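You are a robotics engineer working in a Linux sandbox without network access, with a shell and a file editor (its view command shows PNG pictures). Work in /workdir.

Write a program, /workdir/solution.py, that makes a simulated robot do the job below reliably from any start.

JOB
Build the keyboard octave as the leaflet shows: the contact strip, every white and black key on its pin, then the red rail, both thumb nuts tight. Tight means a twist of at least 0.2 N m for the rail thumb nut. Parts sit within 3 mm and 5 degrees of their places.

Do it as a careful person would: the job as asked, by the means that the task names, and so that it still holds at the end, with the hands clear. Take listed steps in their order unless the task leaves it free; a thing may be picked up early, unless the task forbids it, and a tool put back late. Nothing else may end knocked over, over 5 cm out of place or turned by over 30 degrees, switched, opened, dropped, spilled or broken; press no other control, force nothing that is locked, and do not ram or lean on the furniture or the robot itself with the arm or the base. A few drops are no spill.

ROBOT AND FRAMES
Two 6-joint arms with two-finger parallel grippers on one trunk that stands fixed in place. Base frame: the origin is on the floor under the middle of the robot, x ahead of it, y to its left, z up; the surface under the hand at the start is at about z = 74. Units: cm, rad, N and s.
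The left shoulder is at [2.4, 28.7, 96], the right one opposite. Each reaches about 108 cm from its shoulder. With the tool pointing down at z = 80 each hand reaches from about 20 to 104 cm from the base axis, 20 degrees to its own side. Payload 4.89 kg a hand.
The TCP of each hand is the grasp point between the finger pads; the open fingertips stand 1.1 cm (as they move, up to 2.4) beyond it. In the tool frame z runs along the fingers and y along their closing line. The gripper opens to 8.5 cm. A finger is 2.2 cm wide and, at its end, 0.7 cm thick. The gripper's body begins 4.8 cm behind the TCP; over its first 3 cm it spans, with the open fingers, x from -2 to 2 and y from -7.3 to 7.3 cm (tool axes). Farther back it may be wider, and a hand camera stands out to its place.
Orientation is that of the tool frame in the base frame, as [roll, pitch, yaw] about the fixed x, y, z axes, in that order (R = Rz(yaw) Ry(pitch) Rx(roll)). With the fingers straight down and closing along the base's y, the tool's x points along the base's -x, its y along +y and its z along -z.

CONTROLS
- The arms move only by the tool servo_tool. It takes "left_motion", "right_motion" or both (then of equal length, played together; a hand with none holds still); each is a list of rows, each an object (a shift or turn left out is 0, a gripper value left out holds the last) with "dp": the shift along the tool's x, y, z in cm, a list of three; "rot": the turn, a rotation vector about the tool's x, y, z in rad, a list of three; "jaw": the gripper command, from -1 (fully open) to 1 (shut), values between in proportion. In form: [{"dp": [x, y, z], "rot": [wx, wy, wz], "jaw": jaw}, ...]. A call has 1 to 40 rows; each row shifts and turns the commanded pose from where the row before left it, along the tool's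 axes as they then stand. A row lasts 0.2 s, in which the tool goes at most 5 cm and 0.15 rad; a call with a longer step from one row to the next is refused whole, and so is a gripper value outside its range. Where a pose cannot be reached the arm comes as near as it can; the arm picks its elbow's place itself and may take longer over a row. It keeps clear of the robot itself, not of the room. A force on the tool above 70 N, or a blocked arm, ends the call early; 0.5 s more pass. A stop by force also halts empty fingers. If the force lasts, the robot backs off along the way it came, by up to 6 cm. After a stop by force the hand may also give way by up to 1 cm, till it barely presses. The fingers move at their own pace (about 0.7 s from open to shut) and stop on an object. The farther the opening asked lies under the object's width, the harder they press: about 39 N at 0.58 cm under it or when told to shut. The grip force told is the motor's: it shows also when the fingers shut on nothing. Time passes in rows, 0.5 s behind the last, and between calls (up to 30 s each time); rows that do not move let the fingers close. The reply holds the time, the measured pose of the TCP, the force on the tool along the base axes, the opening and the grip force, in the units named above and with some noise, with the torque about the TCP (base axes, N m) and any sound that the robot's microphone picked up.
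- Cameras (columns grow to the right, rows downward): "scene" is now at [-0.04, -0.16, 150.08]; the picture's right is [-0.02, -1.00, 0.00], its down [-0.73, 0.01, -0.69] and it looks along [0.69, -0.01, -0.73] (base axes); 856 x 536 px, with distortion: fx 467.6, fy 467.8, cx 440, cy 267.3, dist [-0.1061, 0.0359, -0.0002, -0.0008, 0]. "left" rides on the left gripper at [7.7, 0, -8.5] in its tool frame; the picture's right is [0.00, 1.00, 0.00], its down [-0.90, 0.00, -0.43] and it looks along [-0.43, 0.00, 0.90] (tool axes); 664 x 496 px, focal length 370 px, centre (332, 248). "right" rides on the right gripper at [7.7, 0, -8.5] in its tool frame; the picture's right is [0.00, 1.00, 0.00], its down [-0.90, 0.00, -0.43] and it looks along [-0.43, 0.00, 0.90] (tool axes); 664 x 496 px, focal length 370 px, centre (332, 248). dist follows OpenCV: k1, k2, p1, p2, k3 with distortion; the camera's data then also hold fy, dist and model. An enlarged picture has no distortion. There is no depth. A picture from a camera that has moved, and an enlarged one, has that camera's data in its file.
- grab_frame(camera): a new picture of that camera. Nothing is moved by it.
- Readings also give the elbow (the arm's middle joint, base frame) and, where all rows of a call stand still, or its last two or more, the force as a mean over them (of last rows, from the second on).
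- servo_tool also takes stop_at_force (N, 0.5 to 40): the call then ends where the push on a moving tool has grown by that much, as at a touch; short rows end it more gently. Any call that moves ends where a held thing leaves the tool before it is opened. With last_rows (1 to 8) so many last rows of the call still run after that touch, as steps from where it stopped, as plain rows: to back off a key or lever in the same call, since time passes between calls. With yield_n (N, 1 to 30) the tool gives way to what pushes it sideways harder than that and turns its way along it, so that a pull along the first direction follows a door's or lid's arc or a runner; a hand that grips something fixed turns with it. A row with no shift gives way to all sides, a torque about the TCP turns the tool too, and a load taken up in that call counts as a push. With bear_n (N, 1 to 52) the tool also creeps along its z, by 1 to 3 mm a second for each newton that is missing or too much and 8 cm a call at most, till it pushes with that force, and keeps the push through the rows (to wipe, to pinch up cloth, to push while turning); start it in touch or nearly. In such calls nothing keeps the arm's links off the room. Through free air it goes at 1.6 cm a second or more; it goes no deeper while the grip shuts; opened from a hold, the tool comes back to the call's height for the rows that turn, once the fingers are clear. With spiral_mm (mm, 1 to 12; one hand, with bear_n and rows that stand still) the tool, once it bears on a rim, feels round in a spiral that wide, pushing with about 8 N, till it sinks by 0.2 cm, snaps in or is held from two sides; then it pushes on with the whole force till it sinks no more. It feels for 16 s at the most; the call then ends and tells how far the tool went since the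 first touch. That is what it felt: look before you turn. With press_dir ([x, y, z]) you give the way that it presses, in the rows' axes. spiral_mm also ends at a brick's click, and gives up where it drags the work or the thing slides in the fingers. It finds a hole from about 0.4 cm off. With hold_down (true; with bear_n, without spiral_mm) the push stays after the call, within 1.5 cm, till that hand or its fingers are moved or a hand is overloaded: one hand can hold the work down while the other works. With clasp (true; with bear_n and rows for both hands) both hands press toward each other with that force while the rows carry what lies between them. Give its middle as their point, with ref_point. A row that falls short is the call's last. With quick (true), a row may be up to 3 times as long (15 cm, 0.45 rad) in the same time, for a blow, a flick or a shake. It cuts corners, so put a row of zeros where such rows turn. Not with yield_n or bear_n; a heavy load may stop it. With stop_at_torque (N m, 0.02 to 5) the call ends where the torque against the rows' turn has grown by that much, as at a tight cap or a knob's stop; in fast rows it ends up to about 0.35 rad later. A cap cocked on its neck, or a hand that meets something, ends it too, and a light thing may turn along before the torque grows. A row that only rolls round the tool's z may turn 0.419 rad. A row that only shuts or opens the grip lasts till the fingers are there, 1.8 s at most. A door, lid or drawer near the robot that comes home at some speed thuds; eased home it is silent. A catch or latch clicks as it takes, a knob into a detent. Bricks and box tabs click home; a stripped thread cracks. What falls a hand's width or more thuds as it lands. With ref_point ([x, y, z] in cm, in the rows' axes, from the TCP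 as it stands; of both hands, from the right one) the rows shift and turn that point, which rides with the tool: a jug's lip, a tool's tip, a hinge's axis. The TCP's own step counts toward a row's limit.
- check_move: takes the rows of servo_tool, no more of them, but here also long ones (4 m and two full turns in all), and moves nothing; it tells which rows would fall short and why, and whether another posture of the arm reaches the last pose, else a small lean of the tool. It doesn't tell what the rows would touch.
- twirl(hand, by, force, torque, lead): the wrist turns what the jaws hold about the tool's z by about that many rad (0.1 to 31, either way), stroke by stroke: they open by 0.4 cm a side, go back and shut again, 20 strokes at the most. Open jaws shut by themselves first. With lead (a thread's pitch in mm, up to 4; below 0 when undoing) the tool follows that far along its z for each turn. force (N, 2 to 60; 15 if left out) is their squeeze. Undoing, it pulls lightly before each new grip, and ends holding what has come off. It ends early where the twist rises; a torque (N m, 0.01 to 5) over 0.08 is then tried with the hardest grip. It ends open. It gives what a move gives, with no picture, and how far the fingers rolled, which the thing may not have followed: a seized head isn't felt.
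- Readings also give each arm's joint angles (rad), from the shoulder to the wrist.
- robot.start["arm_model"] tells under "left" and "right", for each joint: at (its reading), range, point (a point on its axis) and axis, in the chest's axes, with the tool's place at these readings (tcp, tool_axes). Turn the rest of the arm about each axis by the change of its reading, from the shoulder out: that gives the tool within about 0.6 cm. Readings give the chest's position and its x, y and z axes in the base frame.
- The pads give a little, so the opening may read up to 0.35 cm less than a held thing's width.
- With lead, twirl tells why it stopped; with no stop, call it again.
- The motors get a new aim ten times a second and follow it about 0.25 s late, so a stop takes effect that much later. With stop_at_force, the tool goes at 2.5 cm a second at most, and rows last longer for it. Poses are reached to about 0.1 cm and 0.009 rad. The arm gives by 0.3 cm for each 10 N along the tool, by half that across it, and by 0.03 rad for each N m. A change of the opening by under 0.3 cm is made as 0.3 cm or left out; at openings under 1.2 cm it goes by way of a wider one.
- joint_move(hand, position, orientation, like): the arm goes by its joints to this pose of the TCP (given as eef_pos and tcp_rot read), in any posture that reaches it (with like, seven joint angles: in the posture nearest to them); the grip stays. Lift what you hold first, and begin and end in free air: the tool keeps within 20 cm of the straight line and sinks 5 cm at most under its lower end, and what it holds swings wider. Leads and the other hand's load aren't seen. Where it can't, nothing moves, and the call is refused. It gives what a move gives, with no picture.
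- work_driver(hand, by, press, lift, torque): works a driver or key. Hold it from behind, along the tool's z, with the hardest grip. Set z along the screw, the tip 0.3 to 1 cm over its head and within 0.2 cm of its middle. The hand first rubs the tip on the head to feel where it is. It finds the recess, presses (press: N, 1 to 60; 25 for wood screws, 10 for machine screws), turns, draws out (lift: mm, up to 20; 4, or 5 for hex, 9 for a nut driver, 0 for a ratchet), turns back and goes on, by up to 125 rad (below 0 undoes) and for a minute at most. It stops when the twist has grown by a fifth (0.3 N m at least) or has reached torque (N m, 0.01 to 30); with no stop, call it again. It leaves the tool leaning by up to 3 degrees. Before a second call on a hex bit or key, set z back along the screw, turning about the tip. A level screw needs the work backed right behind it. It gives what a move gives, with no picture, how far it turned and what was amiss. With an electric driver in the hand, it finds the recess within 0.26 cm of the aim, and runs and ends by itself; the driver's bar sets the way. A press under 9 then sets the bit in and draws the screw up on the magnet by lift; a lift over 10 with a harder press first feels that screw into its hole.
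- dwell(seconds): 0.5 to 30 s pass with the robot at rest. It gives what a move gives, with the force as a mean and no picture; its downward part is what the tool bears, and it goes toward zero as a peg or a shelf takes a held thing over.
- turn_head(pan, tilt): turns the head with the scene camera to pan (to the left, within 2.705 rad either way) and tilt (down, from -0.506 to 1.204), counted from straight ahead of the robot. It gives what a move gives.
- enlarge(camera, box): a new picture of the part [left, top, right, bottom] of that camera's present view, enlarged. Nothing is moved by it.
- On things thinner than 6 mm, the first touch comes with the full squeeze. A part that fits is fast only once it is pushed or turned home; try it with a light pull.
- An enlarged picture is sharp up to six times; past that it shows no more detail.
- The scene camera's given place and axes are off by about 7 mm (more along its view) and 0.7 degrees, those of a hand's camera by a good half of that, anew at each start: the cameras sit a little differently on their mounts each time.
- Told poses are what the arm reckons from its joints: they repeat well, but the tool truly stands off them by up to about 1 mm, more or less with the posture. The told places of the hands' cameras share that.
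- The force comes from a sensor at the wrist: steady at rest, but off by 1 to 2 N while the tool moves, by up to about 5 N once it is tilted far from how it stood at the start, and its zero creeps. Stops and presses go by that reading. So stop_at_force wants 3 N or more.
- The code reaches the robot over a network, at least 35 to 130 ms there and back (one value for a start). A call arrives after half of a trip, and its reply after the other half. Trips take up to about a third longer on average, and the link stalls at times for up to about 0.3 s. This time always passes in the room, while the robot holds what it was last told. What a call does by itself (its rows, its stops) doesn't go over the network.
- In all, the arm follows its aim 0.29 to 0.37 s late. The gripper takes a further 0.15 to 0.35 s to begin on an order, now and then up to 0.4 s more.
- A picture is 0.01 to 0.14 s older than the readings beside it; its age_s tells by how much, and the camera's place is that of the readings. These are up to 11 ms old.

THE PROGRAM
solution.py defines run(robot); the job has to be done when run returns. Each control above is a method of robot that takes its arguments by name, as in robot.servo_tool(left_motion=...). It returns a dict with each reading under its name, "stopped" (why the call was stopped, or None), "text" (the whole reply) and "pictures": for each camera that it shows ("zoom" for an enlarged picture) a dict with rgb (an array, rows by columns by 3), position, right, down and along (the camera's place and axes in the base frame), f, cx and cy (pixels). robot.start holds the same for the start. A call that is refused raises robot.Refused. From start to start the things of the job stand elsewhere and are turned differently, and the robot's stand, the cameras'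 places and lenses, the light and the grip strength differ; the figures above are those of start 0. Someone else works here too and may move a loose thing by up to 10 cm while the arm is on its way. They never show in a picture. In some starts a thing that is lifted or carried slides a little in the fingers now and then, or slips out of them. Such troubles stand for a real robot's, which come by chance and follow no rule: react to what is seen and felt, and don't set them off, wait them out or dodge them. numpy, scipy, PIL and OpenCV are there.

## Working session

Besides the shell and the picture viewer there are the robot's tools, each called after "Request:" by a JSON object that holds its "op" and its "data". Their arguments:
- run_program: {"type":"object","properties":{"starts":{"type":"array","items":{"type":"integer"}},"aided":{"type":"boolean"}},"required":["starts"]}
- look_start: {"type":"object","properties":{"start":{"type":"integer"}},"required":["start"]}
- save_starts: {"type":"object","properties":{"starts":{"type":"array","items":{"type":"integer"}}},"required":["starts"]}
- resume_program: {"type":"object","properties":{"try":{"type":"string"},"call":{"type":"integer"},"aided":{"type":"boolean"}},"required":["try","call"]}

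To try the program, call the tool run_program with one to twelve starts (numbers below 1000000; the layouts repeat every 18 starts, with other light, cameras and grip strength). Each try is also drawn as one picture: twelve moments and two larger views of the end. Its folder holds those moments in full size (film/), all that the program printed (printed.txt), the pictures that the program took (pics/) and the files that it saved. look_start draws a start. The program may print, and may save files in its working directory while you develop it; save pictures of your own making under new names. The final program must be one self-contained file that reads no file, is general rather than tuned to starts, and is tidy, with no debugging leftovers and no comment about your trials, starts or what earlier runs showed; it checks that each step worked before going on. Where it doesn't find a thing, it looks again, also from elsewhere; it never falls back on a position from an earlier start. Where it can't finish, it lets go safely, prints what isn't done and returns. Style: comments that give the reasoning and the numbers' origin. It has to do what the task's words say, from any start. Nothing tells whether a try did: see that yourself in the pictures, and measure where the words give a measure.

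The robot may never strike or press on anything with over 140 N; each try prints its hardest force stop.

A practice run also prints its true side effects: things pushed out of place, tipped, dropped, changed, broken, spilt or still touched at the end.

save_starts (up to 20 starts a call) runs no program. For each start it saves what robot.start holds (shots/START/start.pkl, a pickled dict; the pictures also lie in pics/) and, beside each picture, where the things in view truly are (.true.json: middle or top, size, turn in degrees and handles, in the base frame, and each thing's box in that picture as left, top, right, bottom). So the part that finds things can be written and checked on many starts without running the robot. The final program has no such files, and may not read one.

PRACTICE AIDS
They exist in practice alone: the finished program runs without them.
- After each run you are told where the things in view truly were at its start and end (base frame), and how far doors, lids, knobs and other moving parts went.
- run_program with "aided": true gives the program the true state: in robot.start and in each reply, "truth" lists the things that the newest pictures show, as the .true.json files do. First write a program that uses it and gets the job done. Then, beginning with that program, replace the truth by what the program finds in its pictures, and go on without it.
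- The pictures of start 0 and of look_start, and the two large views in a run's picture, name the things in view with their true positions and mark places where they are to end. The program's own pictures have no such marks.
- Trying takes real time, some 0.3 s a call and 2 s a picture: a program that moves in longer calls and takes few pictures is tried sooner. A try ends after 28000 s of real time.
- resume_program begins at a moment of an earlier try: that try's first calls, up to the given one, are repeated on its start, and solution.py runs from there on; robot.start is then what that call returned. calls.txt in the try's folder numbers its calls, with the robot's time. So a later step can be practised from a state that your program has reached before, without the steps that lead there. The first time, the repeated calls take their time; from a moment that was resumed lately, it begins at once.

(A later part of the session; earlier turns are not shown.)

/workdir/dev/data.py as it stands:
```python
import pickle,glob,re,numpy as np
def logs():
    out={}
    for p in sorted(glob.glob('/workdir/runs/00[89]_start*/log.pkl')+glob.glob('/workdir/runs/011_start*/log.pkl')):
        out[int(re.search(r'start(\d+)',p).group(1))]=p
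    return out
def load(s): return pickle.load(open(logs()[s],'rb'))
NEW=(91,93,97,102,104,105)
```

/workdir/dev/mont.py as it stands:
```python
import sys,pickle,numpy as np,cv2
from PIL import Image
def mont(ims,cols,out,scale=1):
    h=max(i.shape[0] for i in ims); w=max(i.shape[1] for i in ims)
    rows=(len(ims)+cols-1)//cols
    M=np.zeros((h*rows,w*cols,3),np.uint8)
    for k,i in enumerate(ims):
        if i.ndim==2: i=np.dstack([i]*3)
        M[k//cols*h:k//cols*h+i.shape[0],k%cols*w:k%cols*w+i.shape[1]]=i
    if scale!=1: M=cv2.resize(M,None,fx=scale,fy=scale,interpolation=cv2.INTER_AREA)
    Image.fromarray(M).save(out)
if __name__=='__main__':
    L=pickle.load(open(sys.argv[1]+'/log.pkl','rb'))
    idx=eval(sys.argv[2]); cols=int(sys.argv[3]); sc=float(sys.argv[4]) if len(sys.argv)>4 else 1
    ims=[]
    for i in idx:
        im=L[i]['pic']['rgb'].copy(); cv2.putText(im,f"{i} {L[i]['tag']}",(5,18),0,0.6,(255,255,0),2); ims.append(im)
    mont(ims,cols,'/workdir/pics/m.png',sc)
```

```bash
cd /workdir && cat src/60_job.py
```

```text
# ----------------------------------------------------------------------------
# The job
# ----------------------------------------------------------------------------

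TIGHT = 0.3         # N m; half as much again as asked, and under the 0.4 at which the pads ride off a nut
PATIENCE = 600      # s without a part added; the slowest step, turning a key over, takes a third of it
PITCH = 0.1         # of the studs' thread
# Where to aim in turn when a part lands on its pins; a hole finds its pin from about 0.12 off.
NUDGES = ((0, 0), (0, 0), (-0.13, 0), (0.13, 0), (0, 0.08), (0, -0.08))


class Job:
    def __init__(self, robot):
        self.robot = robot
        self.arms = [Arm(robot, "left"), Arm(robot, "right")]
        self.head = Body(None, np.eye(4))       # the head camera's mount
        self.scene = None                       # the head's whole view, for aiming enlargements
        self.bench = None
        self.doubted = []                       # (family, pose) of parts to look at again
        self.grip = None                        # on the part that is being carried

    # ------------------------------------------------------------------ moving

    def park(self, arm):
        if norm(difference(arm.pose, arm.home)) > 1:
            self.go(arm, arm.home, None if arm.load else 0)

    def travel(self, arm, goal, opening=None):
        """Only one hand is over the bench, unless the other holds something out."""
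        for other in self.arms:
            if other is not arm and not other.load:
                self.park(other)
        self.go(arm, goal, opening)

    def go(self, arm, goal, opening):
        """Up, across and down: as low as passes clear, so that what slips out does not fall far."""
        obstacles = self.bench.obstacles() if self.bench else []
        obstacles += [body for other in self.arms if other is not arm
                      for body in other.bodies(other.pose, other.opening)]
        for back, top in itertools.product((0, 12), TABLE_Z + np.array([0, 9, 10.5, 12, 14, 17, 22, 28])):
            # Rising a little toward the robot keeps a stretched arm in reach.
            first, last = (rigid(max(top - pose[2, 3], 0) * np.array([-0.2, 0, 1])) @ pose for pose in (arm.pose, goal))
            way = [first, rigid((-back, 0, 0)) @ first, rigid((-back, 0, 0)) @ last, last]
            poses = [pose for a, b in zip(way, way[1:]) for pose in arm.path(a, b, 2, 0.15)]
            if all(clear(arm.bodies(pose, max(arm.opening, opening or 0)), obstacles, 1.1) for pose in poses):
                break
        else:
            raise Trouble(f"the {arm.name} arm finds no clear way")
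        goals = [pose for pose in way if not np.allclose(pose, arm.pose)]
        arm.move(*goals, goal, opening=opening, step=3 if arm.load else 4.5)

    # ----------------------------------------------------------------- looking

    def zoom(self, points):
        """An enlarged head picture that takes in the points."""
        pixels = self.scene.project(points)
        middle, half = (pixels.max(0) + pixels.min(0)) / 2, np.maximum(np.ptp(pixels, axis=0), self.scene.size / 6) / 2
        corners = np.clip([middle - half, middle + half], 0, self.scene.size)
        reply = self.robot.enlarge(camera="scene", box=[int(n) for n in corners.flat])
        return View(reply["pictures"]["zoom"], self.head, [hand_at(arm.pose, arm.opening) for arm in self.arms])

    def head_view(self, area):
        """A head picture of an area of the table, with both hands out of the way."""
        for arm in self.arms:
            self.park(arm)
        return self.zoom(box(area[:2], area[2:], (TABLE_Z, TABLE_Z + 6)))

    def chassis_view(self, chassis):
        return self.zoom(carry(chassis.pose, box((-8, 8), (-12, 12), (0, 8))))

    def hand_view(self, arm, target, distance, yaw, asides=(0,), lean=0.0):
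        """A hand picture of the target, from the first of these angles aside that has room."""
        obstacles = self.bench.obstacles()
        for aside in asides:
            for pose in arm.viewpoints(target, distance, yaw, aside, lean):
                if clear([hand_at(pose, 0)], obstacles, 1.5):
                    self.travel(arm, pose, 0)
                    return arm.look()
        return None

    def sound_chassis(self):
        """The head may misjudge the chassis' distance by 4 cm. Find it from close by, and its height by touch."""
        chassis = self.bench.chassis
        arm, (x, y, z) = self.nearest_arm(chassis.middle), chassis.pose[:3, 3]
        view = self.hand_view(arm, chassis.middle, 35, 0)
        if view is None:
            raise Trouble("the chassis is out of reach")
        chassis.pose = find_chassis(view, CHASSIS, (x - 16, x + 16, y - 18, y + 18), z, rise=1).pose
        chassis.pose[2, 3] = z
        touching = chassis.pose @ rigid((1.7, 3 * arm.side, tip_reach(0))) @ DOWN     # between the two bars
        self.travel(arm, raised(touching, 3), 0)
        if not arm.feel(raised(touching, -1.5), force=4, step=0.2):
            raise Trouble("the chassis is not where it seemed to be")
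        chassis.pose = raised(chassis.pose, arm.pose[2, 3] - touching[2, 3])
        arm.move(raised(arm.pose, 3), step=1.5, rest=0)

    def find_bench(self):
        """Find the mat and the chassis, and true up all three cameras on the chassis."""
        within_reach, top = (45, 115, -62, 62), TABLE_Z + BOARD_THICKNESS
        for pan, tilt in ((0, 0.76), (0.35, 0.85), (-0.35, 0.85), (0, 0.6)):
            self.robot.turn_head(pan=pan, tilt=tilt)
            self.head.pose = np.eye(4)
            self.scene = View(self.robot.grab_frame(camera="scene")["pictures"]["scene"], self.head)
            try:
                wide = self.head_view(within_reach)
                x, y = find_mat(wide, within_reach, top)
                chassis = find_chassis(wide, CHASSIS, (x - 17, x + 17, y - 39, y + 39), top + PLATE_THICKNESS)
                mat, seen, enlarged = Body(MAT, rigid((x, y, top))), chassis.middle, self.chassis_view(chassis)
                self.bench = Bench(chassis, mat)
                self.sound_chassis()
                for arm in self.arms:
                    angles = ((0, 0.35, 0), (0, -0.35, 0), (-1.1 * arm.side, 0, 0), (0.5 * arm.side, 0, 0.4))
                    views = [self.hand_view(arm, chassis.pose[:3, 3], 29, yaw, [aside], lean)
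                             for yaw, aside, lean in angles]
                    calibrate([view for view in views if view], chassis)
                calibrate_head(wide, enlarged, chassis, seen)
                top = chassis.pose[2, 3] - PLATE_THICKNESS
                mat.pose = rigid((*find_mat(wide, within_reach, top), top), (0, 0, heading(chassis.pose)))
                snap([wide], mat, level_motions(mat.pose, 1, 1, 0.03), [chassis], blueness)
                return
            except Trouble as trouble:
                print("Looking again:", trouble)
                self.draw_back()
        self.bench = None
        raise Trouble("the chassis was not found")

    def follow_chassis(self, view):
        """The chassis stands loose on the mat. Take its place from a head view if it has plainly moved."""
        chassis, work = self.bench.chassis, self.bench.work()
        with suppress(Trouble):
            found = find_chassis(view, work.shape, self.bench.area(), chassis.pose[2, 3])
            fit([view], {work: looseness(work.pose, 0.3, 0.01, 0.005, 1e-4)}, reaches=(3, 2))
            if evidence([view], found)[0] > 1.25 * evidence([view], work)[0]:
                chassis.pose = found.pose

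    def nearest_arm(self, point):
        return min(self.arms, key=lambda arm: norm(point - arm.shoulder))

    def inspect(self, family, spot):
        """Look at a spot from both sides, and put the part that lies there on the map. Gives the views."""
        bench, arm, views, seen = self.bench, self.nearest_arm(spot[:3, 3]), [], []
        radial, distance = arm.radial(spot[:3, 3]), 21 + 0.7 * family.shapes[0].radius
        yaw = radial if family is NUTS else radial + wrap(2 * (heading(spot) - radial)) / 2
        for side in (arm.side, -arm.side):
            x, y, z = target = spot[:3, 3]
            view = self.hand_view(arm, target, distance, yaw, side * np.array([0.42, 0.25, 0.1]))
            found = [(answer - norm(pose[:3, 3] - target) / 12, pose)
                     for answer, pose in (proposals(view, family, (x - 15, x + 15, y - 15, y + 15), z) if view else [])
                     if norm(pose[:3, 3] - target) < 6 and not bench.explains(view, pose[:3, 3], bench.known(family))]
            if view and bench.is_over_chassis(target):
                found.append((0.3, spot))   # among its like, a key does not stand out by colour
            if not found:
                return []
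            spot = max(found, key=lambda option: option[0])[1]
            views.append(view)
            seen.append(spot)
        turn = heading(seen[0]) + wrap(2 * (heading(seen[1]) - heading(seen[0]))) / 4
        axis = rigid((seen[0][:3, 3] + seen[1][:3, 3]) / 2, (0, 0, turn))
        shapes = [shape for shape in family.shapes if any(seat.shape is shape for seat in bench.open_seats(family))]
        near = [thing for thing in bench.things() if thing.gap(Body(shapes[0], axis)) < 4]
        part = identify(views, family, shapes, axis, near, bench.floors(axis[:3, 3]))
        if part:
            bench.add(part)
        return views

    def sweep(self):
        """Hand pictures from straight above that cover the whole bench."""
        x, y, z = self.bench.mat.pose[:3, 3]
        targets = [np.array([x + ahead, y + aside, z]) for aside in (36, 12, -12, -36) for ahead in (-14, 11)]
        views = [self.hand_view(self.nearest_arm(target), target, 38, 0) for target in targets]
        return [view for view in views if view]

    def survey(self, family):
        """Search until the family is complete: where a part was last, then with the head, then with the hands."""
        bench, spots, close_views = self.bench, [], []
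        while self.doubted:
            self.inspect(*self.doubted.pop())
        for stage in range(6):      # a stage without new pictures tries the next best spots of the old ones
            if bench.missing(family) <= 0:
                break
            views = [self.head_view(bench.area())] if stage == 0 else self.sweep() if stage == 2 else []
            for view, kind in itertools.product(views, STEPS):
                if bench.missing(kind) > 0:
                    spots += [(answer, kind, pose, view)
                              for answer, pose in proposals(view, kind, bench.area(), TABLE_Z + 2.3)]
            # The plate mirrors things, so the chassis is the last place to search.
            chosen, ruled_out = [], bench.assembly() if stage < 4 else []
            for _, kind, pose, view in sorted(spots, key=lambda spot: -spot[0]):
                rivals = [other[:3, 3] for same, other in chosen if same is kind]
                if (len(rivals) < bench.missing(kind) and all(norm(pose[:3, 3] - other) > 2 for other in rivals)
                        and not bench.explains(view, pose[:3, 3], ruled_out + bench.known(kind))):
                    chosen.append((kind, pose))
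            for kind, pose in sorted(chosen, key=lambda spot: spot[1][1, 3]):
                close_views += self.inspect(kind, pose)
                spots = [spot for spot in spots if spot[1] is not kind or norm(spot[2][:3, 3] - pose[:3, 3]) > 2]
        if len(close_views) > 20:       # enough of them show the board's edge, which keys lie close to
            snap(close_views, bench.mat, level_motions(bench.mat.pose, 0.9, 0.9, 0.015), bench.loose, blueness)
            fit(close_views, {bench.mat: looseness(bench.mat.pose, 0.3, 0.01, 0.005, 1e-4)}, bench.loose, (2, 2))
        if bench.missing(family) == len(bench.open_seats(family)) > 0:
            raise Trouble(f"a {family.name} is nowhere to be seen")

    # ---------------------------------------------------------------- handling

    def doubt(self, part):
        """Take a part off the map, and note where it should have come to lie."""
        bench, (x, y, z) = self.bench, part.middle
        if part in bench.loose:
            bench.loose.remove(part)
        z = TABLE_Z + 2.3 if not bench.is_over_chassis(part.middle) else min(z, bench.chassis.pose[2, 3] + 3.5)
        self.doubted.append((part.family, rigid((x, y, z), (0, 0, heading(part.pose)))))

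    def take(self, pick):
        """Make sure that the part is still where it was, and grip it."""
        arm, part, face = pick.arm, pick.part, rot_x(pick.grip.quarter * np.pi / 2)
        self.travel(arm, backed_off(pick.pose, APPROACH), pick.opening)
        others = self.bench.things(part) + [hand_at(other.pose, other.opening) for other in self.arms if other.load]
        view, expected = arm.look(), part.middle
        snap([view], part, level_motions(face, 1.5, 0.5, 0.04), others)
        fit([view], {part: looseness(face, 0.5, 0.01, 0.05, 0.003)}, others, (4, 3, 2, 2))
        pose = pick.pose
        try:
            if evidence([view], part, others)[1] < 0.55 or norm(part.middle - expected) > 0.8:
                raise Trouble(f"a {part.family.name} is not where it was")
            arm.feel(backed_off(pose, 2.5), pose, force=5, step=0.4)
            if norm(arm.pose[:3, 3] - pose[:3, 3]) > 0.3:
                raise Trouble(f"something is in the way of a {part.family.name}")
            arm.set_jaws(0)
            if not -0.4 < arm.opening - pick.grip.width < 0.25:     # the pads give by up to 0.35
                raise Trouble(f"the fingers missed a {part.family.name}")
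        except Trouble:
            if part in self.bench.loose:
                self.doubt(part)
            raise
        if part in self.bench.loose:
            self.bench.loose.remove(part)
        arm.load, arm.held, self.grip = part, inv(pick.grip.pose), pick.grip

    def pick_up(self, pick):
        self.take(pick)
        pick.arm.move(raised(pick.arm.pose, 3), step=1, rest=0)

    def let_go(self, arm, play):
        arm.load = None
        arm.set_jaws(self.grip.width + 2 * play)

    def put_down(self, arm, overview):
        """Lay the held part on a free spot of the mat."""
        part = arm.load
        spot = put_down_plan(self.bench, overview, self.arms, arm, part, self.grip)
        if spot is None:
            raise Trouble(f"there is no room to lay a {part.family.name} down")
        self.travel(arm, raised(spot, 3) @ inv(arm.held))
        arm.feel(raised(spot, -0.5) @ inv(arm.held), force=4, step=0.2)
        self.let_go(arm, 0.5)
        self.doubt(part)
        arm.move(backed_off(arm.pose, APPROACH), step=1.5, rest=0)

    def turn_over(self, overview, first, second, pose):
        """Pass a key from one hand to the other, which holds it a quarter turn nearer upright."""
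        giver = first.arm
        self.pick_up(first)
        self.travel(giver, pose @ inv(giver.held))
        self.take(second)
        giver.load = None
        giver.set_jaws(first.grip.width + 1.2)
        giver.move(backed_off(giver.pose, APPROACH + 2), step=1.5, rest=0)
        self.put_down(second.arm, overview)

    def tip_over(self, overview, pick, grip):
        """Set a nut down a quarter turn nearer upright than it was picked up."""
        self.pick_up(pick)
        self.grip = grip
        self.put_down(pick.arm, overview)

    def prepare(self, parts):
        """None of these parts can go straight in: turn one upright, or lay it somewhere handier."""
        view = self.head_view(self.bench.area())
        for part in parts:
            planner, turn = (tipping_plan, self.tip_over) if part.family is NUTS else (handover_plan, self.turn_over)
            plan = part.quarter and planner(self.bench, view, self.arms, part)
            if plan:
                return turn(view, *plan)
            obstacles = self.bench.obstacles(part)
            free = (pick for pick in picks(self.arms, part, 0.6) if pick.clear_of(obstacles))
            for pick in itertools.islice(free, 20):
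                if put_down_plan(self.bench, view, self.arms, pick.arm, part, pick.grip) is not None:
                    self.pick_up(pick)
                    return self.put_down(pick.arm, view)
        for part in parts:
            self.doubt(part)
        raise Trouble("no part can be gripped as it lies")

    # -------------------------------------------------------------- assembling

    def measure_load(self, arm):
        """See how the held part stands to the chassis. The hand's camera looks down on it and the
        head's from the front; both are trued up on the chassis first, so that their errors cancel."""
        chassis, work, part = self.bench.chassis, self.bench.work(), arm.load
        close, views = arm.look(), []
        for view in (close, self.chassis_view(chassis)):
            seen = apparent(view, work, [part])
            if seen is not None:
                if view is close:
                    chassis.pose = work.pose = rigid((*seen[:2, 3], chassis.pose[2, 3]), (0, 0, heading(seen)))
                view.mount = Body(None, inv(view.told) @ work.pose @ inv(seen) @ view.pose)
                views.append(view)
        if not views:
            raise Trouble("the chassis is not where it was")
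        part.pose = find_in_fingers(views, part, arm.pose, self.grip, [work])
        arm.held = inv(arm.pose) @ part.pose

    def insert(self, arm, seat, place):
        """Lower the held part onto its pins, until it is down or the fingers have no more room.
        Gives the tool's pose for the part fully seated."""
        bench = self.bench

        def tool(over_seat=np.eye(4), nudge=(0, 0)):
            return bench.chassis.pose @ rigid((*nudge, 0)) @ place @ over_seat @ inv(arm.held)

        def height():
            """Of the underside's highest corner; a part that lands on a pin may tip in the fingers."""
            return carry(inv(bench.chassis.pose @ place) @ arm.load.pose, seat.shape.corners * (1, 1, 0))[:, 2].max()

        self.travel(arm, raised(tool(), seat.entry + 2))
        for nudge in NUDGES:
            self.measure_load(arm)
            lowest = release_height(bench, seat, tool(), self.grip.width, slack=0.2)
            if lowest is None or not arm.reaches(tool(), spare=0.3):
                raise Trouble(f"the {seat.name} has slid too far in the fingers")
            above, *way = (tool(pose, nudge) for pose in [*way_in(seat, arm.side), rigid((0, 0, lowest))])
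            # The rows of the second call start from a new reading, which takes out the joints' slack.
            arm.move(above, step=1)
            stopped = arm.feel(*way, force=7, step=0.13)
            if stopped and lowest + 0.3 < height() < seat.entry - 0.4:
                # It is on its pins but binds. The stop has let the hand give way, so go on from there.
                arm.feel(raised(arm.pose, lowest - height()), force=9, step=0.13)
            self.measure_load(arm)
            if height() < max(lowest, seat.drop) + 0.25:
                return tool()
            arm.move(raised(arm.pose, seat.entry + 0.8 - min(height(), seat.entry)), step=1)
        raise Trouble(f"the {seat.name} does not go onto its pins")

    def press_home(self, arm, seat, tool):
        """Push on the part's top with shut fingers; how far above its place they come to rest."""
        arm.move(raised(tool, seat.family.depth + 2), step=1.5, rest=0)
        arm.set_jaws(0)
        touched = arm.feel(raised(tool, seat.family.depth - 0.6), force=5, step=0.2)
        height = hand_at(arm.pose, 0).gap(self.bench.in_seat(seat))
        arm.move(raised(arm.pose, 3), step=1.5, rest=0)
        return height if touched else np.inf

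    def screw_down(self, seat):
        """Run the nut down in strokes, and tighten it in small steps once it resists."""
        arm, grip, start, end, turn = stroke_plan(self.bench, self.arms, seat)
        nut, middle = self.bench.in_seat(seat), (start + end) / 2

        def tool(angle):
            """The hand at a heading about the stud; it sinks with the thread as it turns."""
            return raised(nut.pose, PITCH * (angle - end) / (2 * np.pi)) @ rot_z(angle) @ grip.pose

        def swing(begin, goal, **options):
            angles = np.linspace(begin, goal, int(abs(goal - begin) / turn) + 2)[1:]
            return arm.play([tool(angle) for angle in angles], origin=tool(begin), **options)

        def take_hold():
            arm.move(tool(start), rest=0)
            arm.set_jaws(0)
            if arm.opening < 1:     # no more than the stud
                self.bench.filled.remove(seat)
                self.doubt(Part(NUT, nut.pose, NUTS))
                raise Trouble(f"the {seat.name} is not on its stud")

        def go_back():
            arm.set_jaws(NUT_OPENING)
            swing(middle + wrap(heading(inv(nut.pose) @ arm.pose @ inv(grip.pose)) - middle), start)

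        def tighten():
            """The most twist that the nut takes. The pads roll up to 0.7 rad on its knurl before they bite."""
            idle, twists = arm.twist(nut.middle), []
            take_hold()
            for angle in np.arange(start, max(start - 1.3, end + 0.07), -0.07):
                swing(angle, angle - 0.07)
                twists.append(arm.twist(nut.middle) - idle)
                if twists[-1] > TIGHT:
                    break
            go_back()
            return max(twists)

        self.travel(arm, raised(tool(start), 3.5), NUT_OPENING)
        arm.feel(tool(start), force=5, step=0.4)
        if norm(difference(arm.pose, tool(start))[:3]) > 0.3:
            raise Trouble(f"something is in the way of the {seat.name}")
        # The nut has 6.3 turns to go; the rest is for what the pads lose in each stroke.
        for _ in range(int(10 * 2 * np.pi / (start - end))):
            take_hold()
            resisted = swing(start, end, stop_at_torque=0.15)
            go_back()
            twist = tighten() if resisted else 0
            if twist > TIGHT - 0.06:
                if self.press_home(arm, seat, tool(start)) > 0.3:
                    raise Trouble(f"the {seat.name} binds above the rail")
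                print(f"The {seat.name} is tight at {twist:.2f} N m.")
                self.bench.tight.append(seat)
                return
        raise Trouble(f"the {seat.name} does not get tight")

    def fit_one(self, family):
        """Bring one part of the family into its seat, or one step nearer to it."""
        bench = self.bench
        parts = sorted((part for part in bench.loose if part.family is family),
                       key=lambda part: norm(part.middle - bench.chassis.middle))
        if self.doubted or not parts:
            return self.survey(family)
        surplus = [part for part in parts if sum(other.shape is part.shape for other in parts)
                   > sum(seat.shape is part.shape for seat in bench.open_seats(family))]
        for part in surplus:
            self.doubt(part)
        if surplus:
            raise Trouble(f"one {family.name} has been taken for another kind")
        plan = next(filter(None, (direct_plan(bench, self.arms, part) for part in parts)), None)
        if plan is None:
            return self.prepare(parts)
        pick, seat, place = plan
        arm = pick.arm
        self.pick_up(pick)
        tool = self.insert(arm, seat, place)
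        self.let_go(arm, RELEASE)
        if abs(self.press_home(arm, seat, tool) - seat.proud) > 0.3:
            self.doubt(pick.part)
            raise Trouble(f"the {seat.name} did not go down")
        bench.filled.append(seat)

    def draw_back(self):
        """Lift both hands off the work, after noting what they no longer hold."""
        for arm in self.arms:
            arm.note(self.robot.dwell(seconds=0.5))
            if arm.load and arm.opening < self.grip.width - 0.5:
                self.doubt(arm.load)
                arm.load = None
            if not arm.load and 0.5 < arm.opening < FULL_OPEN - 1:
                arm.set_jaws(arm.opening + 0.6)
            if arm.pose[2, 3] < TABLE_Z + 13:
                arm.play(arm.route([raised(arm.pose, 3)], 1, 0.1))

    def recover(self):
        """Get both hands empty, and make sure of the chassis."""
        self.draw_back()
        if self.bench:
            view = self.head_view(self.bench.area())
            self.follow_chassis(view)
            for arm in self.arms:
                if arm.load:
                    self.put_down(arm, view)

    def next_step(self):
        """What is to be done next in the leaflet's order, or None."""
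        if self.bench is None:
            return self.find_bench
        for seat in SEATS:
            if seat not in self.bench.filled:
                return lambda: self.fit_one(seat.family)
            if seat.family is NUTS and seat not in self.bench.tight:
                return lambda: self.screw_down(seat)
        return None

    def clock(self):
        return max(arm.reply["clock"] for arm in self.arms)

    def build(self):
        """Work through the leaflet, for as long as it gets on."""
        left, deadline, shaken = None, np.inf, False
        while self.clock() < deadline:
            try:
                if shaken:
                    self.recover()
                shaken, step = False, self.next_step()
                if step is None:
                    return
                step()
            except (Trouble, self.robot.Refused) as trouble:
                print("Setback:", trouble)
                shaken = True
            if left is None or len(self.undone()) < left:
                left, deadline = len(self.undone()), self.clock() + PATIENCE

    def undone(self):
        filled, tight = (self.bench.filled, self.bench.tight) if self.bench else ((), ())
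        return ([seat.name for seat in SEATS if seat not in filled]
                + ["tightening the " + seat.name for seat in SEATS if seat.family is NUTS and seat not in tight])

    def leave(self):
        """End with the hands empty and clear. What cannot be laid on the mat is set down where it is."""
        with suppress(Trouble):
            if self.undone():
                self.recover()
        for arm in self.arms:
            with suppress(Trouble):
                if arm.load:
                    arm.feel(raised(arm.pose, TABLE_Z - arm.pose[2, 3]), force=4, step=0.4)
                    self.let_go(arm, 0.5)
                    arm.move(raised(arm.pose, 5))
                self.park(arm)


def run(robot):
    job = Job(robot)
    try:
        job.build()
    finally:
        job.leave()
        undone = job.undone()
        print("Not done: " + ", ".join(undone) if undone else "The octave is built and both nuts are tight.")
```

```bash
cd /workdir && cat dev/ed.py dev/fr.py dev/t_strip.py dev/t_fuzz.py dev/tail.py dev/build.py && ls runs | tail -30
```

```text
def sub(p,a,b):
    p='/workdir/src/'+p; s=open(p).read(); assert s.count(a)==1,(p,a,s.count(a)); open(p,'w').write(s.replace(a,b))
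def between(p,a,b,new):
    p='/workdir/src/'+p; s=open(p).read(); assert s.count(a)==1,(p,a,s.count(a)); i=s.index(a); j=s.index(b,i) if b else len(s); open(p,'w').write(s[:i]+new+s[j:])
# replay helper for runs of the final file (pictures only)
exec(open('/workdir/dev/lib.py').read()); exec(open('/workdir/dev/worlds.py').read())
import os
class Final:
    def __init__(s,name):
        s.d='/workdir/runs/'+name; s.B=world(int(name.split('start')[1])%18)
        s.files={int(os.path.basename(f)[:-4].split('_')[0]):f for f in glob.glob(s.d+'/pics/*.png') if '/000_' not in f}
        s.mount={h:Body(None,np.eye(4)) for h in('left','right')}; cache=s.d+'/mounts.pkl'
        if os.path.exists(cache):
            for h,p in pickle.load(open(cache,'rb')).items(): s.mount[h].pose=p
            return
        first=min(n for n in s.files if 'zoom' in s.files[n] and n>20); early=[n for n in sorted(s.files) if n<first]
        for h in s.mount: calibrate([s.view(n) for n in [n for n in early if h in s.files[n]][-4:]],Body(CHASSIS,s.B.chassis.pose))
        pickle.dump({h:m.pose for h,m in s.mount.items()},open(cache,'wb'))
    def view(s,n,opening=0):
        f=s.files[n]; p=json.load(open(f[:-4]+'.json')); p['rgb']=cv2.imread(f)[...,::-1].copy(); h=f[:-4].split('_')[-1]
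        v=View(p,s.mount[h]); v.hands=[hand_at(v.told@inv(CAMERA),opening,False)]; v.rgb=p['rgb']; v.n=n; return v
    def aim(s,n,z=76.3):
        v=s.view(n); return v
exec(open('/workdir/dev/fr.py').read())
ims=[]
def pd(p): return p and '%s h%.0f r%.0f p%.0f'%(p.middle.round(2),np.degrees(heading(p.pose)),np.degrees(p.roll),np.degrees(np.arcsin(p.pose[2,0])))
for run in sys.argv[1:]:
    R=Final(run); B=R.B; S=[p for p in B.loose if p.family is STRIPS][0]; B.loose.remove(S); best=[]
    for n in sorted(R.files):
        if 38<n<125 and 'left' in R.files[n]:
            v=R.view(n); u=v.project(S.middle); d=norm(v.pose[:3,3]-S.middle)
            if abs(u[1]-174)<40 and abs(d-27.7)<2.5 and 30<abs(u[0]-332)<200 and abs(v.pose[:3,0]@S.pose[:3,0])<.4: best.append(v)
    V=best[:2]; print(run,[v.n for v in best],'true',S.middle)
    if len(V)<2: continue
    x,y,z=S.middle; seen=[]
    for v in V:
        pr=proposals(v,STRIPS,(x-15,x+15,y-15,y+15),76.3); print('  ',[(round(float(a),2),p[:2,3].round(1),round(np.degrees(heading(p)))) for a,p in pr[:3]]); seen.append(pr[0][1])
    turn = heading(seen[0]) + wrap(2 * (heading(seen[1]) - heading(seen[0]))) / 4
    axis = rigid((seen[0][:3, 3] + seen[1][:3, 3]) / 2, (0, 0, turn))
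    near=[t for t in B.things() if t.gap(Body(STRIP,axis))<4]
    _m=merit
    def merit(v,p,o):
        m=_m(v,p,o); print('     ',pd(p),'%.0f %.2f'%(m,evidence(v,p,o)[1])); return m
    p=identify(V,STRIPS,[STRIP],axis,near,B.floors(axis[:3,3])); merit=_m; print('   ->',pd(p)); 
    if p: ims+=[draw(v,[p],1.5,near,crop=250) for v in V]
mont(ims,4,'/workdir/pics/strip.png')
# random resting places of one part, with the bench as it is at that step; does the planner find a way?
exec(open('/workdir/dev/lib.py').read()); exec(open('/workdir/dev/worlds.py').read())
import inspect
def PICKS(B,arms,p,s): return picks(B,arms,p,s) if 'bench' in inspect.signature(picks).parameters else picks(arms,p,s)
rng=np.random.default_rng(int(sys.argv[1])); where=sys.argv[3]; fams=[STEPS[int(k)] for k in sys.argv[4]]
def solve(B,arms,V,p):
    log=[]
    for k in range(5):
        if direct_plan(B,arms,p): return True,log
        if p.quarter and p.family is NUTS:
            plan=tipping_plan(B,V,arms,p)
            if plan: p.pose=put_down_plan(B,V,arms,plan[0].arm,p,plan[1]); log.append('tip'); continue
        elif p.quarter:
            plan=handover_plan(B,V,arms,p)
            if plan:
                spot=put_down_plan(B,V,arms,plan[1].arm,p,plan[1].grip)
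                if spot is None: return False,log+['no spot after handover']
                p.pose=spot; log.append('hand'); continue
        ob=B.obstacles(p); n=0
        for pick in itertools.islice((k for k in PICKS(B,arms,p,.6) if k.clear_of(ob)),20):
            n+=1; spot=put_down_plan(B,V,arms,pick.arm,p,pick.grip)
            if spot is not None: p.pose=spot; log.append('move'); break
        else: return False,log+['STUCK %d picks'%n]
    return False,log+['LOOP']
for fam in fams:
  good=0; N=int(sys.argv[2]); t0=time.time()
  for it in range(N):
    s=int(rng.integers(18)); B=world(s); arms=[Arm(FakeRobot(s),n) for n in ('left','right')]; V=Blue(); V.B=B
    k=STEPS.index(fam); B.filled=[x for x in SEATS if STEPS.index(x.family)<k]; B.loose=[q for q in B.loose if STEPS.index(q.family)>=k]
    mine=[q for q in B.loose if q.family is fam]; rng.shuffle(mine); p=mine[0]; home=p.middle
    for q in mine[1:]:      # the others are in their seats by the time this one is the last left
        B.filled.append(rng.choice([x for x in B.open_seats(fam) if x.shape is q.shape])); B.loose.remove(q)
    goal=B.in_seat(B.open_seats(fam)[0]); things=B.things(p)
    for tries in range(300):
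        if where=='moved': a=rng.uniform(0,6.3); xy=home[:2]+rng.uniform(4,10)*np.array([np.cos(a),np.sin(a)]); yaw=heading(p.pose)+rng.normal()*.2; roll=0
        else:
            u=rng.uniform() if where=='slip' else rng.uniform(.8,1); xy=(home+(goal.middle-home)*u)[:2]+rng.normal(size=2)*2
            yaw=heading(p.pose)+u*wrap(heading(goal.pose)-heading(p.pose))+rng.normal()*.25
            roll=0 if fam in (STRIPS,RAILS) else rng.choice([0,0,1,-1,2] if fam is not NUTS else [0,0,1,2])*np.pi/2
        pose=rigid((*xy,84),(0,0,yaw))@rot_x(roll)@rigid(-p.shape.middle); b=Body(p.shape,pose)
        ob=[Body(TABLE,B.mat.pose)]+things
        for i in range(200):
            g=min(b.gap(o) for o in ob)
            if g<.004: break
            b.pose=raised(b.pose,-g)
        pts=carry(b.pose,p.shape.hull); touch=np.min([o.shape.gap(carry(inv(o.pose),pts)) for o in ob],0)<.03
        on_ch=b.lowest>75.3
        if on_ch!=(where=='chassis') or (on_ch and not B.is_over_chassis(b.middle)): continue
        if on_ch or touch.sum()>2 and (carry(inv(rigid(b.middle,(0,0,yaw))),pts[touch])[:,:2].min(0)<0).all() and (carry(inv(rigid(b.middle,(0,0,yaw))),pts[touch])[:,:2].max(0)>0).all(): break
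    else: continue
    p.pose=b.pose; desc='%s layout %d rel %s abs %s low %.2f yaw %.0f q%d'%(fam.name,s,(p.middle-B.chassis.pose[:3,3])[:2].round(1),p.middle[:2].round(0),p.lowest,np.degrees(wrap(yaw)),p.quarter)
    ok,log=solve(B,arms,V,p); good+=ok
    if not ok: print('  ',desc,log,flush=True)
  print(where,fam.name,good,'of',N,'%.0fs'%(time.time()-t0),flush=True)


# ============================ DEV TAIL ============================
import pickle as _pk, time as _time, os as _os
np.set_printoptions(precision=2,suppress=True,linewidth=150)
_LOG=open('trace.txt','w'); _ST={'n':0,'clock':0,'truth':{}}
def _t(*a): print('[%d %.0f]'%(_ST['n'],_ST['clock']),*a,file=_LOG,flush=True)
LIMIT=2800
class _Proxy:
    def __init__(s,r): s._r=r; s.start=r.start; s.Refused=r.Refused; s.calls=[]
    def __getattr__(s,name):
        f=getattr(s._r,name)
        def g(**k):
            _ST['n']+=1
            if _ST['clock']>LIMIT: raise SystemError('dev time limit')
            try: r=f(**k)
            except Exception as e: _t('REFUSED',name,e); raise
            _ST['clock']=r.get('clock',_ST['clock'])
            s.calls.append((_ST['n'],name,k,{a:b for a,b in r.items() if a not in('pictures','truth')}))
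            if r.get('truth'): _ST['truth']=r['truth']
            if r.get('stopped'):
                h='left' if 'left_motion' in k else 'right'
                _t('   stop',r['stopped'][11:75],r[h+'_eef_pos'],r[h+'_force'])
            if 'heard' in r.get('text','') or 'sound' in r.get('text',''): _t('   SOUND',[l for l in r['text'].splitlines() if 'heard' in l or 'sound' in l])
            return r
        return g
_vi=View.__init__
def _vinit(s,p,m,h=()): _vi(s,p,m,h); s.rgb=p['rgb']; s.n=_ST['n']; _ST['view']=s
View.__init__=_vinit
def _draw(v,bodies,name,others=(),scale=1.5):
    im=cv2.resize((255*(v.rgb/255.)**.75).astype(np.uint8),None,fx=scale,fy=scale,interpolation=cv2.INTER_CUBIC)
    for l in outlines([v],bodies,others):
        off,w=l.offsets(2); ok=(w>0)&(abs(off)<1.2)
        for uv,col in ((l.pixels[ok],(0,255,0)),(l.pixels[~ok],(255,0,0))):
            for u in uv:
                if abs(u).max()<5000: cv2.circle(im,tuple((((u+.5)*scale-.5)*16).astype(int)),13,col,-1,cv2.LINE_AA,4)
    cv2.imwrite('o%03d_%s.jpg'%(v.n,name),im[...,::-1])
def _gd(pick):
    g=pick.grip.pose; t=carry(g,[0,0,tip_reach(pick.grip.width)])
    return '%s x%.1f z%.2f lean%.2f fl%d sl%.2f pl%.2f w%.2f'%(pick.arm.name[0],t[0],t[2],np.arcsin(g[0,2]),g[0,0]>0,pick.slant,pick.play,pick.grip.width)
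def _pd(p): return '%s%s %s h%.0f r%.0f p%.0f'%(p.family.name,p.family.shapes.index(p.shape),p.middle,np.degrees(heading(p.pose)),np.degrees(p.roll),np.degrees(np.arcsin(p.pose[2,0])))
def _wrap(name,before=None,after=None):
    f=getattr(Job,name)
    def g(s,*a,**k):
        c=before(s,*a,**k) if before else None; r=None
        try:
            r=f(s,*a,**k); return r
        except Trouble as e:
            _t('  !',name,e); raise
        finally:
            if after:
                try: after(s,c,r,*a,**k)
                except Exception as e: _t('trace failed',name,repr(e))
    setattr(Job,name,g)
def _near(p):
    T=_ST['truth'] or []
    if not len(T): return ''
    t=min(T,key=lambda t:norm(np.array(t['centre'])-p.middle)); return 'true %s %s yaw%s tilt%s'%(t['name'][:12],t['centre'],t['yaw'],t['tilt'])
def _a_bench(s,c,r):
    _t('bench',s.bench.chassis.pose[:3,3],'%.3f'%heading(s.bench.chassis.pose),s.bench.mat.pose[:3,3],[difference(np.eye(4),a.mount.pose)*[1,1,1,57,57,57] for a in s.arms],difference(np.eye(4),s.head.pose)*[1,1,1,57,57,57])
_wrap('find_bench',None,_a_bench)
def _a_insp(s,c,r,fam,spot):
    new=[p for p in s.bench.loose if p not in c]
    _t('inspect',fam.name,spot[:2,3],'->',[(_pd(p),_near(p)) for p in new])
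_wrap('inspect',lambda s,*a:list(s.bench.loose),_a_insp)
_wrap('survey',lambda s,f:_t('survey',f.name),lambda s,c,r,f:_t(' missing',[s.bench.missing(k) for k in STEPS],'mat',s.bench.mat.pose[:3,3]))
_wrap('sweep',lambda s:_t('SWEEP'))
def _b_take(s,pick): _t('take',_pd(pick.part),_gd(pick)); return pick.part.pose
def _a_take(s,c,r,pick):
    _t('  took: refit',difference(c,pick.part.pose)*[1,1,1,57,57,57],'open %.2f'%pick.arm.opening,'off',difference(pick.pose,pick.arm.pose)*[1,1,1,57,57,57],_near(pick.part))
_wrap('take',_b_take,_a_take)
_fif=find_in_fingers
def find_in_fingers(views,part,tool,grip,others):
    _ST['ml']=dict(views=views,before=part.pose,tool=tool,grip=grip.pose,n=_ST['n']); return _fif(views,part,tool,grip,others)
def _a_ml(s,c,r,arm):
    m=_ST.pop('ml'); V=m['views']; W=s.bench.work(); seat,place=_ST['seat']; P=inv(s.bench.chassis.pose)@arm.load.pose; D=[1,1,1,57,57,57]
    _t('  load',difference(inv(s.grip.pose),arm.held)*D,'ev',np.array([evidence([v],arm.load,[W])[1] for v in V]+[evidence([v],W,[arm.load])[1] for v in V]),'REL',np.r_[P[:3,3]-place[:3,3],rotvec(P@inv(place))]*D,'ch',s.bench.chassis.pose[:2,3],'%.1f'%np.degrees(heading(W.pose)),'open %.2f'%arm.opening,_near(arm.load)[-32:])
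    _ST.setdefault('held',[]).append(dict(n=m['n'],before=m['before'],tool=m['tool'],grip=m['grip'],after=arm.load.pose,seat=SEATS.index(seat),place=place,filled=[SEATS.index(x) for x in s.bench.filled],ch0=c,ch=W.pose,arm=arm.name))
_wrap('measure_load',lambda s,arm:s.bench.chassis.pose,_a_ml)
_wrap('insert',lambda s,arm,seat,place:(_t('insert',seat.name,place[:3,3]),_ST.update(seat=(seat,place))))
_wrap('press_home',None,lambda s,c,r,arm,seat,tool:_t('  pressed %.2f'%r))
_wrap('put_down',lambda s,arm,v:_t('put_down',arm.name))
_wrap('turn_over',lambda s,v,a,b,p:_t('turn_over',_gd(a),'|',_gd(b),p[:3,3]))
_wrap('recover',lambda s:_t('recover'))
_wrap('screw_down',lambda s,seat:_t('screw',seat.name))
_tw=Arm.twist
def _twist(a,axis):
    r=_tw(a,axis); _t('  twist %.3f'%r,'open %.2f'%a.opening,a.reply[a.name+'_force']); return r
Arm.twist=_twist
_wrap('sound_chassis',lambda s:s.bench.chassis.pose[:3,3],lambda s,c,r:_t('sounded',c,s.bench.chassis.pose[:3,3]))
_wrap('go'); _wrap('follow_chassis',None,lambda s,c,r,v:_t('  chassis',s.bench.chassis.pose[:2,3]))
_ns=Job.next_step
def _next(s):
    if s.bench is not None:
        enc=lambda b:(b.pose,)+((STEPS.index(b.family),b.family.shapes.index(b.shape)) if isinstance(b,Part) else ())
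        _pk.dump(dict(head=s.head.pose,mounts=[a.mount.pose for a in s.arms],chassis=s.bench.chassis.pose,mat=s.bench.mat.pose,loose=[enc(p) for p in s.bench.loose],
            filled=[SEATS.index(x) for x in s.bench.filled],tight=[SEATS.index(x) for x in s.bench.tight],doubted=[(STEPS.index(f),p) for f,p in s.doubted],model=s.robot.start['arm_model']),open('state%03d.pkl'%_ST['n'],'wb'))
        _t('state saved; filled',len(s.bench.filled))
    return _ns(s)
Job.next_step=_next
RESUME=None
_ji=Job.__init__
def _jinit(s,robot):
    if RESUME:
        d=_pk.loads(RESUME[1]); _ST['n']=RESUME[0]; robot.start=dict(robot.start); robot.start['arm_model']=d['model']
    _ji(s,robot)
    if RESUME:
        s.head.pose=d['head']; s.scene=View(robot.grab_frame(camera='scene')['pictures']['scene'],s.head)
        for a,m in zip(s.arms,d['mounts']): a.mount.pose=m
        s.bench=B=Bench(Body(CHASSIS,d['chassis']),Body(MAT,d['mat']))
        B.loose=[Part(STEPS[f].shapes[k],p,STEPS[f]) for p,f,k in d['loose']]; B.filled=[SEATS[i] for i in d['filled']]; B.tight=[SEATS[i] for i in d['tight']]
        s.doubted=[(STEPS[f],p) for f,p in d['doubted']]
Job.__init__=_jinit
_run=run
def run(robot):
    P=_Proxy(robot)
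    try: _run(P)
    finally:
        _t('END'); _pk.dump(P.calls,open('calls.pkl','wb')); _pk.dump(_ST.get('held'),open('held.pkl','wb'))
_wrap('tip_over',lambda s,v,pick,grip:_t('tip_over',pick.arm.name,pick.pose[:3,2]))
import sys,glob,re
s=''
for f in sorted(glob.glob('/workdir/src/[0-9]*.py')):
    t=open(f).read().strip('\n')
    s+=t+('\n\n' if '00_' in f else '\n\n\n')
s=s.rstrip('\n')+'\n'
if len(sys.argv)>1:
    s+=open('/workdir/dev/tail.py').read()
    for a in sys.argv[2:]:
        if a.endswith('.pkl'): s+='RESUME=(%d,%r)\n'%(int(re.search(r'state(\d+)',a).group(1)),open(a,'rb').read())
        else: s+=open(a).read()
open('/workdir/solution.py','w').write(s); compile(s,'solution.py','exec'); print(len(s.splitlines()),'lines')
016_start3
016_start37
016_start41
016_start8
017_start21
017_start26
017_start33
017_start50
017_start55
017_start59
018_start55
019_start20
019_start25
019_start28
019_start29
019_start30
019_start39
020_start1003
020_start1004
020_start1005
020_start1006
020_start1007
020_start1008
020_start1009
020_start1010
020_start1011
020_start1012
020_start1013
020_start1014
021_start1005
```

```bash
cd /workdir && ls -la runs/021_start1005 | head -20; cat runs/021_start1005/printed.txt | head; for s in 1013 1014; do echo == $s; cat runs/020_start$s/printed.txt; sed -n 90,150p runs/020_start$s/calls.txt | cut -c1-150; done; cat dev/lib.py dev/worlds.py
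```

```text
total 1788
drwxr-xr-x  4 agent agent    4096 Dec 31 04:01 .
drwxr-xr-x 69 agent agent    4096 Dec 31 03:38 ..
-rw-r--r--  1 agent agent    5398 Jan  1  1970 calls.txt
drwxr-xr-x  2 agent agent    4096 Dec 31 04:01 film
-rw-r--r--  1 agent agent 1795298 Jan  1  1970 film.png
drwxr-xr-x  2 agent agent    4096 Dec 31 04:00 pics
-rw-r--r--  1 agent agent     672 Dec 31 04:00 printed.txt
-rw-r--r--  1 agent agent     719 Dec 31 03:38 solution.py
after shutting open 1.92 grip 35.7 force [2.4, 0.6, 1.9] pos [97.07, 36.61, 78.34] [([96.9, 37.4, 75.6], -170.0, 27)]
dwell open 1.92 grip 35.9 force [2.8, 0.6, 2.4] pos [97.07, 36.61, 78.34] [([96.9, 37.4, 75.6], -170.0, 27)]
lift 0 open 1.89 grip 35.7 force [0.3, 0.0, -1.1] pos [97.03, 36.63, 79.0] [([96.9, 37.4, 76.3], -170.0, 27)]
lift 1 open 1.89 grip 36.1 force [0.5, -0.6, -0.2] pos [97.07, 36.63, 79.75] [([96.9, 37.4, 77.0], -170.0, 27)]
lift 2 open 1.89 grip 35.8 force [0.3, -0.2, -1.9] pos [97.04, 36.62, 80.55] [([96.9, 37.4, 77.8], -170.0, 26)]
lift 3 open 1.89 grip 35.4 force [0.5, -0.6, -1.5] pos [97.05, 36.6, 81.25] [([96.9, 37.4, 78.5], -170.0, 26)]
== 1013
Setback: a contact strip is not where it was
The left thumb nut is tight at 0.31 N m.
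The right thumb nut is tight at 0.33 N m.
The octave is built and both nuts are tight.
90 200.2 s servo_tool
91 200.3 s grab_frame
92 212.4 s servo_tool
93 212.5 s grab_frame
94 214.6 s servo_tool
95 214.7 s grab_frame
96 226.8 s servo_tool
97 226.9 s grab_frame
98 228.1 s dwell
99 229.5 s servo_tool
100 230.9 s servo_tool
101 232.0 s dwell
102 235.4 s servo_tool
103 235.5 s enlarge
104 239.8 s servo_tool
105 239.9 s grab_frame
106 242.0 s servo_tool
107 242.1 s grab_frame
108 247.9 s servo_tool
109 248.0 s grab_frame
110 251.8 s servo_tool
111 253.4 s servo_tool
112 254.8 s servo_tool
113 261.8 s servo_tool
114 261.9 s grab_frame
115 262.1 s enlarge
116 263.9 s servo_tool
117 267.3 s servo_tool
118 267.4 s grab_frame
119 267.5 s enlarge
120 269.3 s servo_tool
121 270.5 s servo_tool
122 272.1 s servo_tool
123 274.8 s servo_tool
124 276.0 s servo_tool
125 279.2 s servo_tool
126 279.3 s grab_frame
127 283.1 s servo_tool
128 284.7 s servo_tool
129 286.1 s servo_tool
130 288.3 s servo_tool
131 288.4 s grab_frame
132 288.6 s enlarge
133 290.4 s servo_tool
134 294.6 s servo_tool
135 294.7 s grab_frame
136 294.8 s enlarge
137 297.1 s servo_tool
138 298.2 s servo_tool
139 299.8 s servo_tool
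140 303.2 s servo_tool
141 304.4 s servo_tool
142 307.6 s servo_tool
143 307.7 s grab_frame
144 311.5 s servo_tool
145 312.9 s servo_tool
146 314.3 s servo_tool
147 317.8 s servo_tool
148 317.9 s grab_frame
149 318.1 s enlarge
150 319.9 s servo_tool
== 1014
Setback: a contact strip is not where it was
The left thumb nut is tight at 0.50 N m.
The right thumb nut is tight at 0.43 N m.
The octave is built and both nuts are tight.
90 185.8 s grab_frame
91 187.8 s servo_tool
92 187.9 s grab_frame
93 202.0 s servo_tool
94 202.0 s grab_frame
95 204.0 s servo_tool
96 204.1 s grab_frame
97 219.2 s servo_tool
98 219.3 s grab_frame
99 220.4 s dwell
100 221.5 s servo_tool
101 222.8 s servo_tool
102 223.9 s dwell
103 227.2 s servo_tool
104 227.3 s enlarge
105 231.7 s servo_tool
106 231.8 s grab_frame
107 233.8 s servo_tool
108 233.8 s grab_frame
109 239.7 s servo_tool
110 239.8 s grab_frame
111 243.6 s servo_tool
112 245.0 s servo_tool
113 246.3 s servo_tool
114 249.9 s servo_tool
115 250.0 s grab_frame
116 250.1 s enlarge
117 251.8 s servo_tool
118 255.1 s servo_tool
119 255.2 s grab_frame
120 255.2 s enlarge
121 257.0 s servo_tool
122 258.1 s servo_tool
123 259.6 s servo_tool
124 262.4 s servo_tool
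125 263.5 s servo_tool
126 267.8 s servo_tool
127 271.4 s servo_tool
128 271.5 s grab_frame
129 275.3 s servo_tool
130 276.8 s servo_tool
131 278.1 s servo_tool
132 280.5 s servo_tool
133 280.6 s grab_frame
134 280.7 s enlarge
135 282.6 s servo_tool
136 286.6 s servo_tool
137 286.7 s grab_frame
138 286.8 s enlarge
139 288.8 s servo_tool
140 289.9 s servo_tool
141 291.2 s servo_tool
142 294.1 s servo_tool
143 295.2 s servo_tool
144 299.1 s servo_tool
145 302.2 s servo_tool
146 302.3 s grab_frame
147 306.1 s servo_tool
148 307.6 s servo_tool
149 308.9 s servo_tool
150 311.7 s servo_tool
import sys,glob,time
sys.path.insert(0,'/workdir/dev')
for f in sorted(glob.glob('/workdir/src/[1-9]*.py')): exec(compile(open(f).read(),f,'exec'))
from data import *
from mont import mont
np.set_printoptions(precision=3,suppress=True,linewidth=150)
def mkview(e,mount=None):
    hands=[hand_at(e['pose'],e['opening'],False)] if e.get('pose') is not None else []
    v=View(e['pic'],mount or Body(None,np.eye(4)),hands); v.rgb=e['pic']['rgb']; return v
def draw(v,bodies,scale=1.0,others=(),crop=None,hand=False,text=None):
    rgb=getattr(v,'rgb',None)
    if rgb is None: rgb=np.clip(np.exp(v.image)-25,0,255)
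    im=cv2.resize((255*(rgb/255.)**.75).astype(np.uint8),None,fx=scale,fy=scale,interpolation=cv2.INTER_CUBIC)
    def dots(uv,col):
        for u in uv:
            if abs(u).max()<5000: cv2.circle(im,tuple((((u+.5)*scale-.5)*16).astype(int)),13,col,-1,cv2.LINE_AA,4)
    for l in outlines([v],bodies,others):
        off,w=l.offsets(2); ok=(w>0)&(abs(off)<1.2)
        dots(l.pixels[ok],(0,255,0)); dots(l.pixels[~ok],(255,0,0))
    if hand:
        for h in v.hands: dots(v.project(carry(h.pose,h.shape.points)),(255,255,0))
    if crop is not None:
        c=((v.project(bodies[0].middle)+.5)*scale).astype(int); im=np.pad(im,((crop,crop),(crop,crop),(0,0)))
        c=np.clip(c,0,np.array(im.shape[1::-1])-2*crop); im=im[c[1]:c[1]+2*crop,c[0]:c[0]+2*crop].copy()
    if text: cv2.putText(im,text,(4,16),0,.5,(255,255,0),1,cv2.LINE_AA)
    return im
def chassis_true(L):
    t=[t for t in L[0]['truth'] if 'strip' in t['name']][0]['centre']
    return np.array([t[0]-4,t[1]-25.5,75.65])
exec(open('/workdir/dev/rp.py').read())
# true start worlds of the 18 layouts (headings of keys on their sides from the pictures)
import json
def world(s):
    T=json.load(open(glob.glob(f'/workdir/shots/{s}/pics/*scene*.true.json')[0]))['things']
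    st=[t for t in T if 'strip' in t['name']][0]['centre']; C=np.array([st[0]-4,st[1]-25.5,75.65])
    B=Bench(Body(CHASSIS,rigid(C)),Body(MAT,rigid(C+[-2,0,-.6])))
    SH={'right':(WHITES,RIGHT_NOTCHED),'twice':(WHITES,TWICE_NOTCHED),'left':(WHITES,LEFT_NOTCHED),'loose':(BLACKS,BLACK_KEY),'contact':(STRIPS,STRIP),'red':(RAILS,RAIL),'rail':(NUTS,NUT)}
    SIDE={(2,0):(-114,90,0),(11,0):(48,90,0),(1,0):(-102,90,-3),(7,0):(70,-90,-3),(12,0):(-79,90,0),(14,0):(82,90,0),(15,0):(-89,-90,0),(3,0):(-97,-90,0),(3,1):(-106,-90,0)}
    for t in T:
        k=t['name'].split()[0]
        if k not in SH: continue
        f,sh=SH[k]; c=np.array(t['centre']); h=t['yaw']+(0 if f in (STRIPS,RAILS) else 90); roll=0; pitch=0
        if t['tilt']==90:
            key=(s,int(s==3 and c[1]<-30))
            if key in SIDE: h,roll,pitch=SIDE[key]
            else: print('side?',s,t); h,roll=t['yaw'],90
        elif t['tilt']==30: h,roll,pitch=-83,-30,-4
        elif t['tilt']>0:
            d=np.array([np.cos(np.radians(h)),np.sin(np.radians(h))]); m=C[:2]-[2,0]
            out=lambda p:(abs(p-m)-[17,39]).max()
            pitch=t['tilt']*(1 if out(c[:2]+4*d)<out(c[:2]-4*d) else -1)
        if f is STRIPS: c=c-[0,0,.25]
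        p=Part(sh,rigid(c,(0,0,np.radians(h)))@rot_y(-np.radians(pitch))@rot_x(np.radians(roll))@rigid(-sh.middle),f)
        B.lay(p); B.loose.append(p)
    return B
class FakeRobot:
    def __init__(s,n): s.start=pickle.load(open(f'/workdir/shots/{n}/start.pkl','rb'))
class Blue:
    def project(s,p): return p
    def colours(s,p):
        q=carry(inv(s.B.mat.pose),p); bad=(abs(q[...,:2])>[16.6,38.6]).any(-1)|((q[...,0]>3)&(q[...,1]>14))
        return bad[...,None]*np.array([0,1,2.])
def gdesc(pick):
    g=pick.grip.pose; t=carry(g,[0,0,tip_reach(pick.grip.width)])
    return '%s x%.1f z%.2f lean%.2f fl%d sl%.2f pl%.2f w%.2f'%(pick.arm.name[0],t[0],t[2],np.arcsin(g[0,2]),g[0,0]>0,pick.slant,pick.play,pick.grip.width)
```

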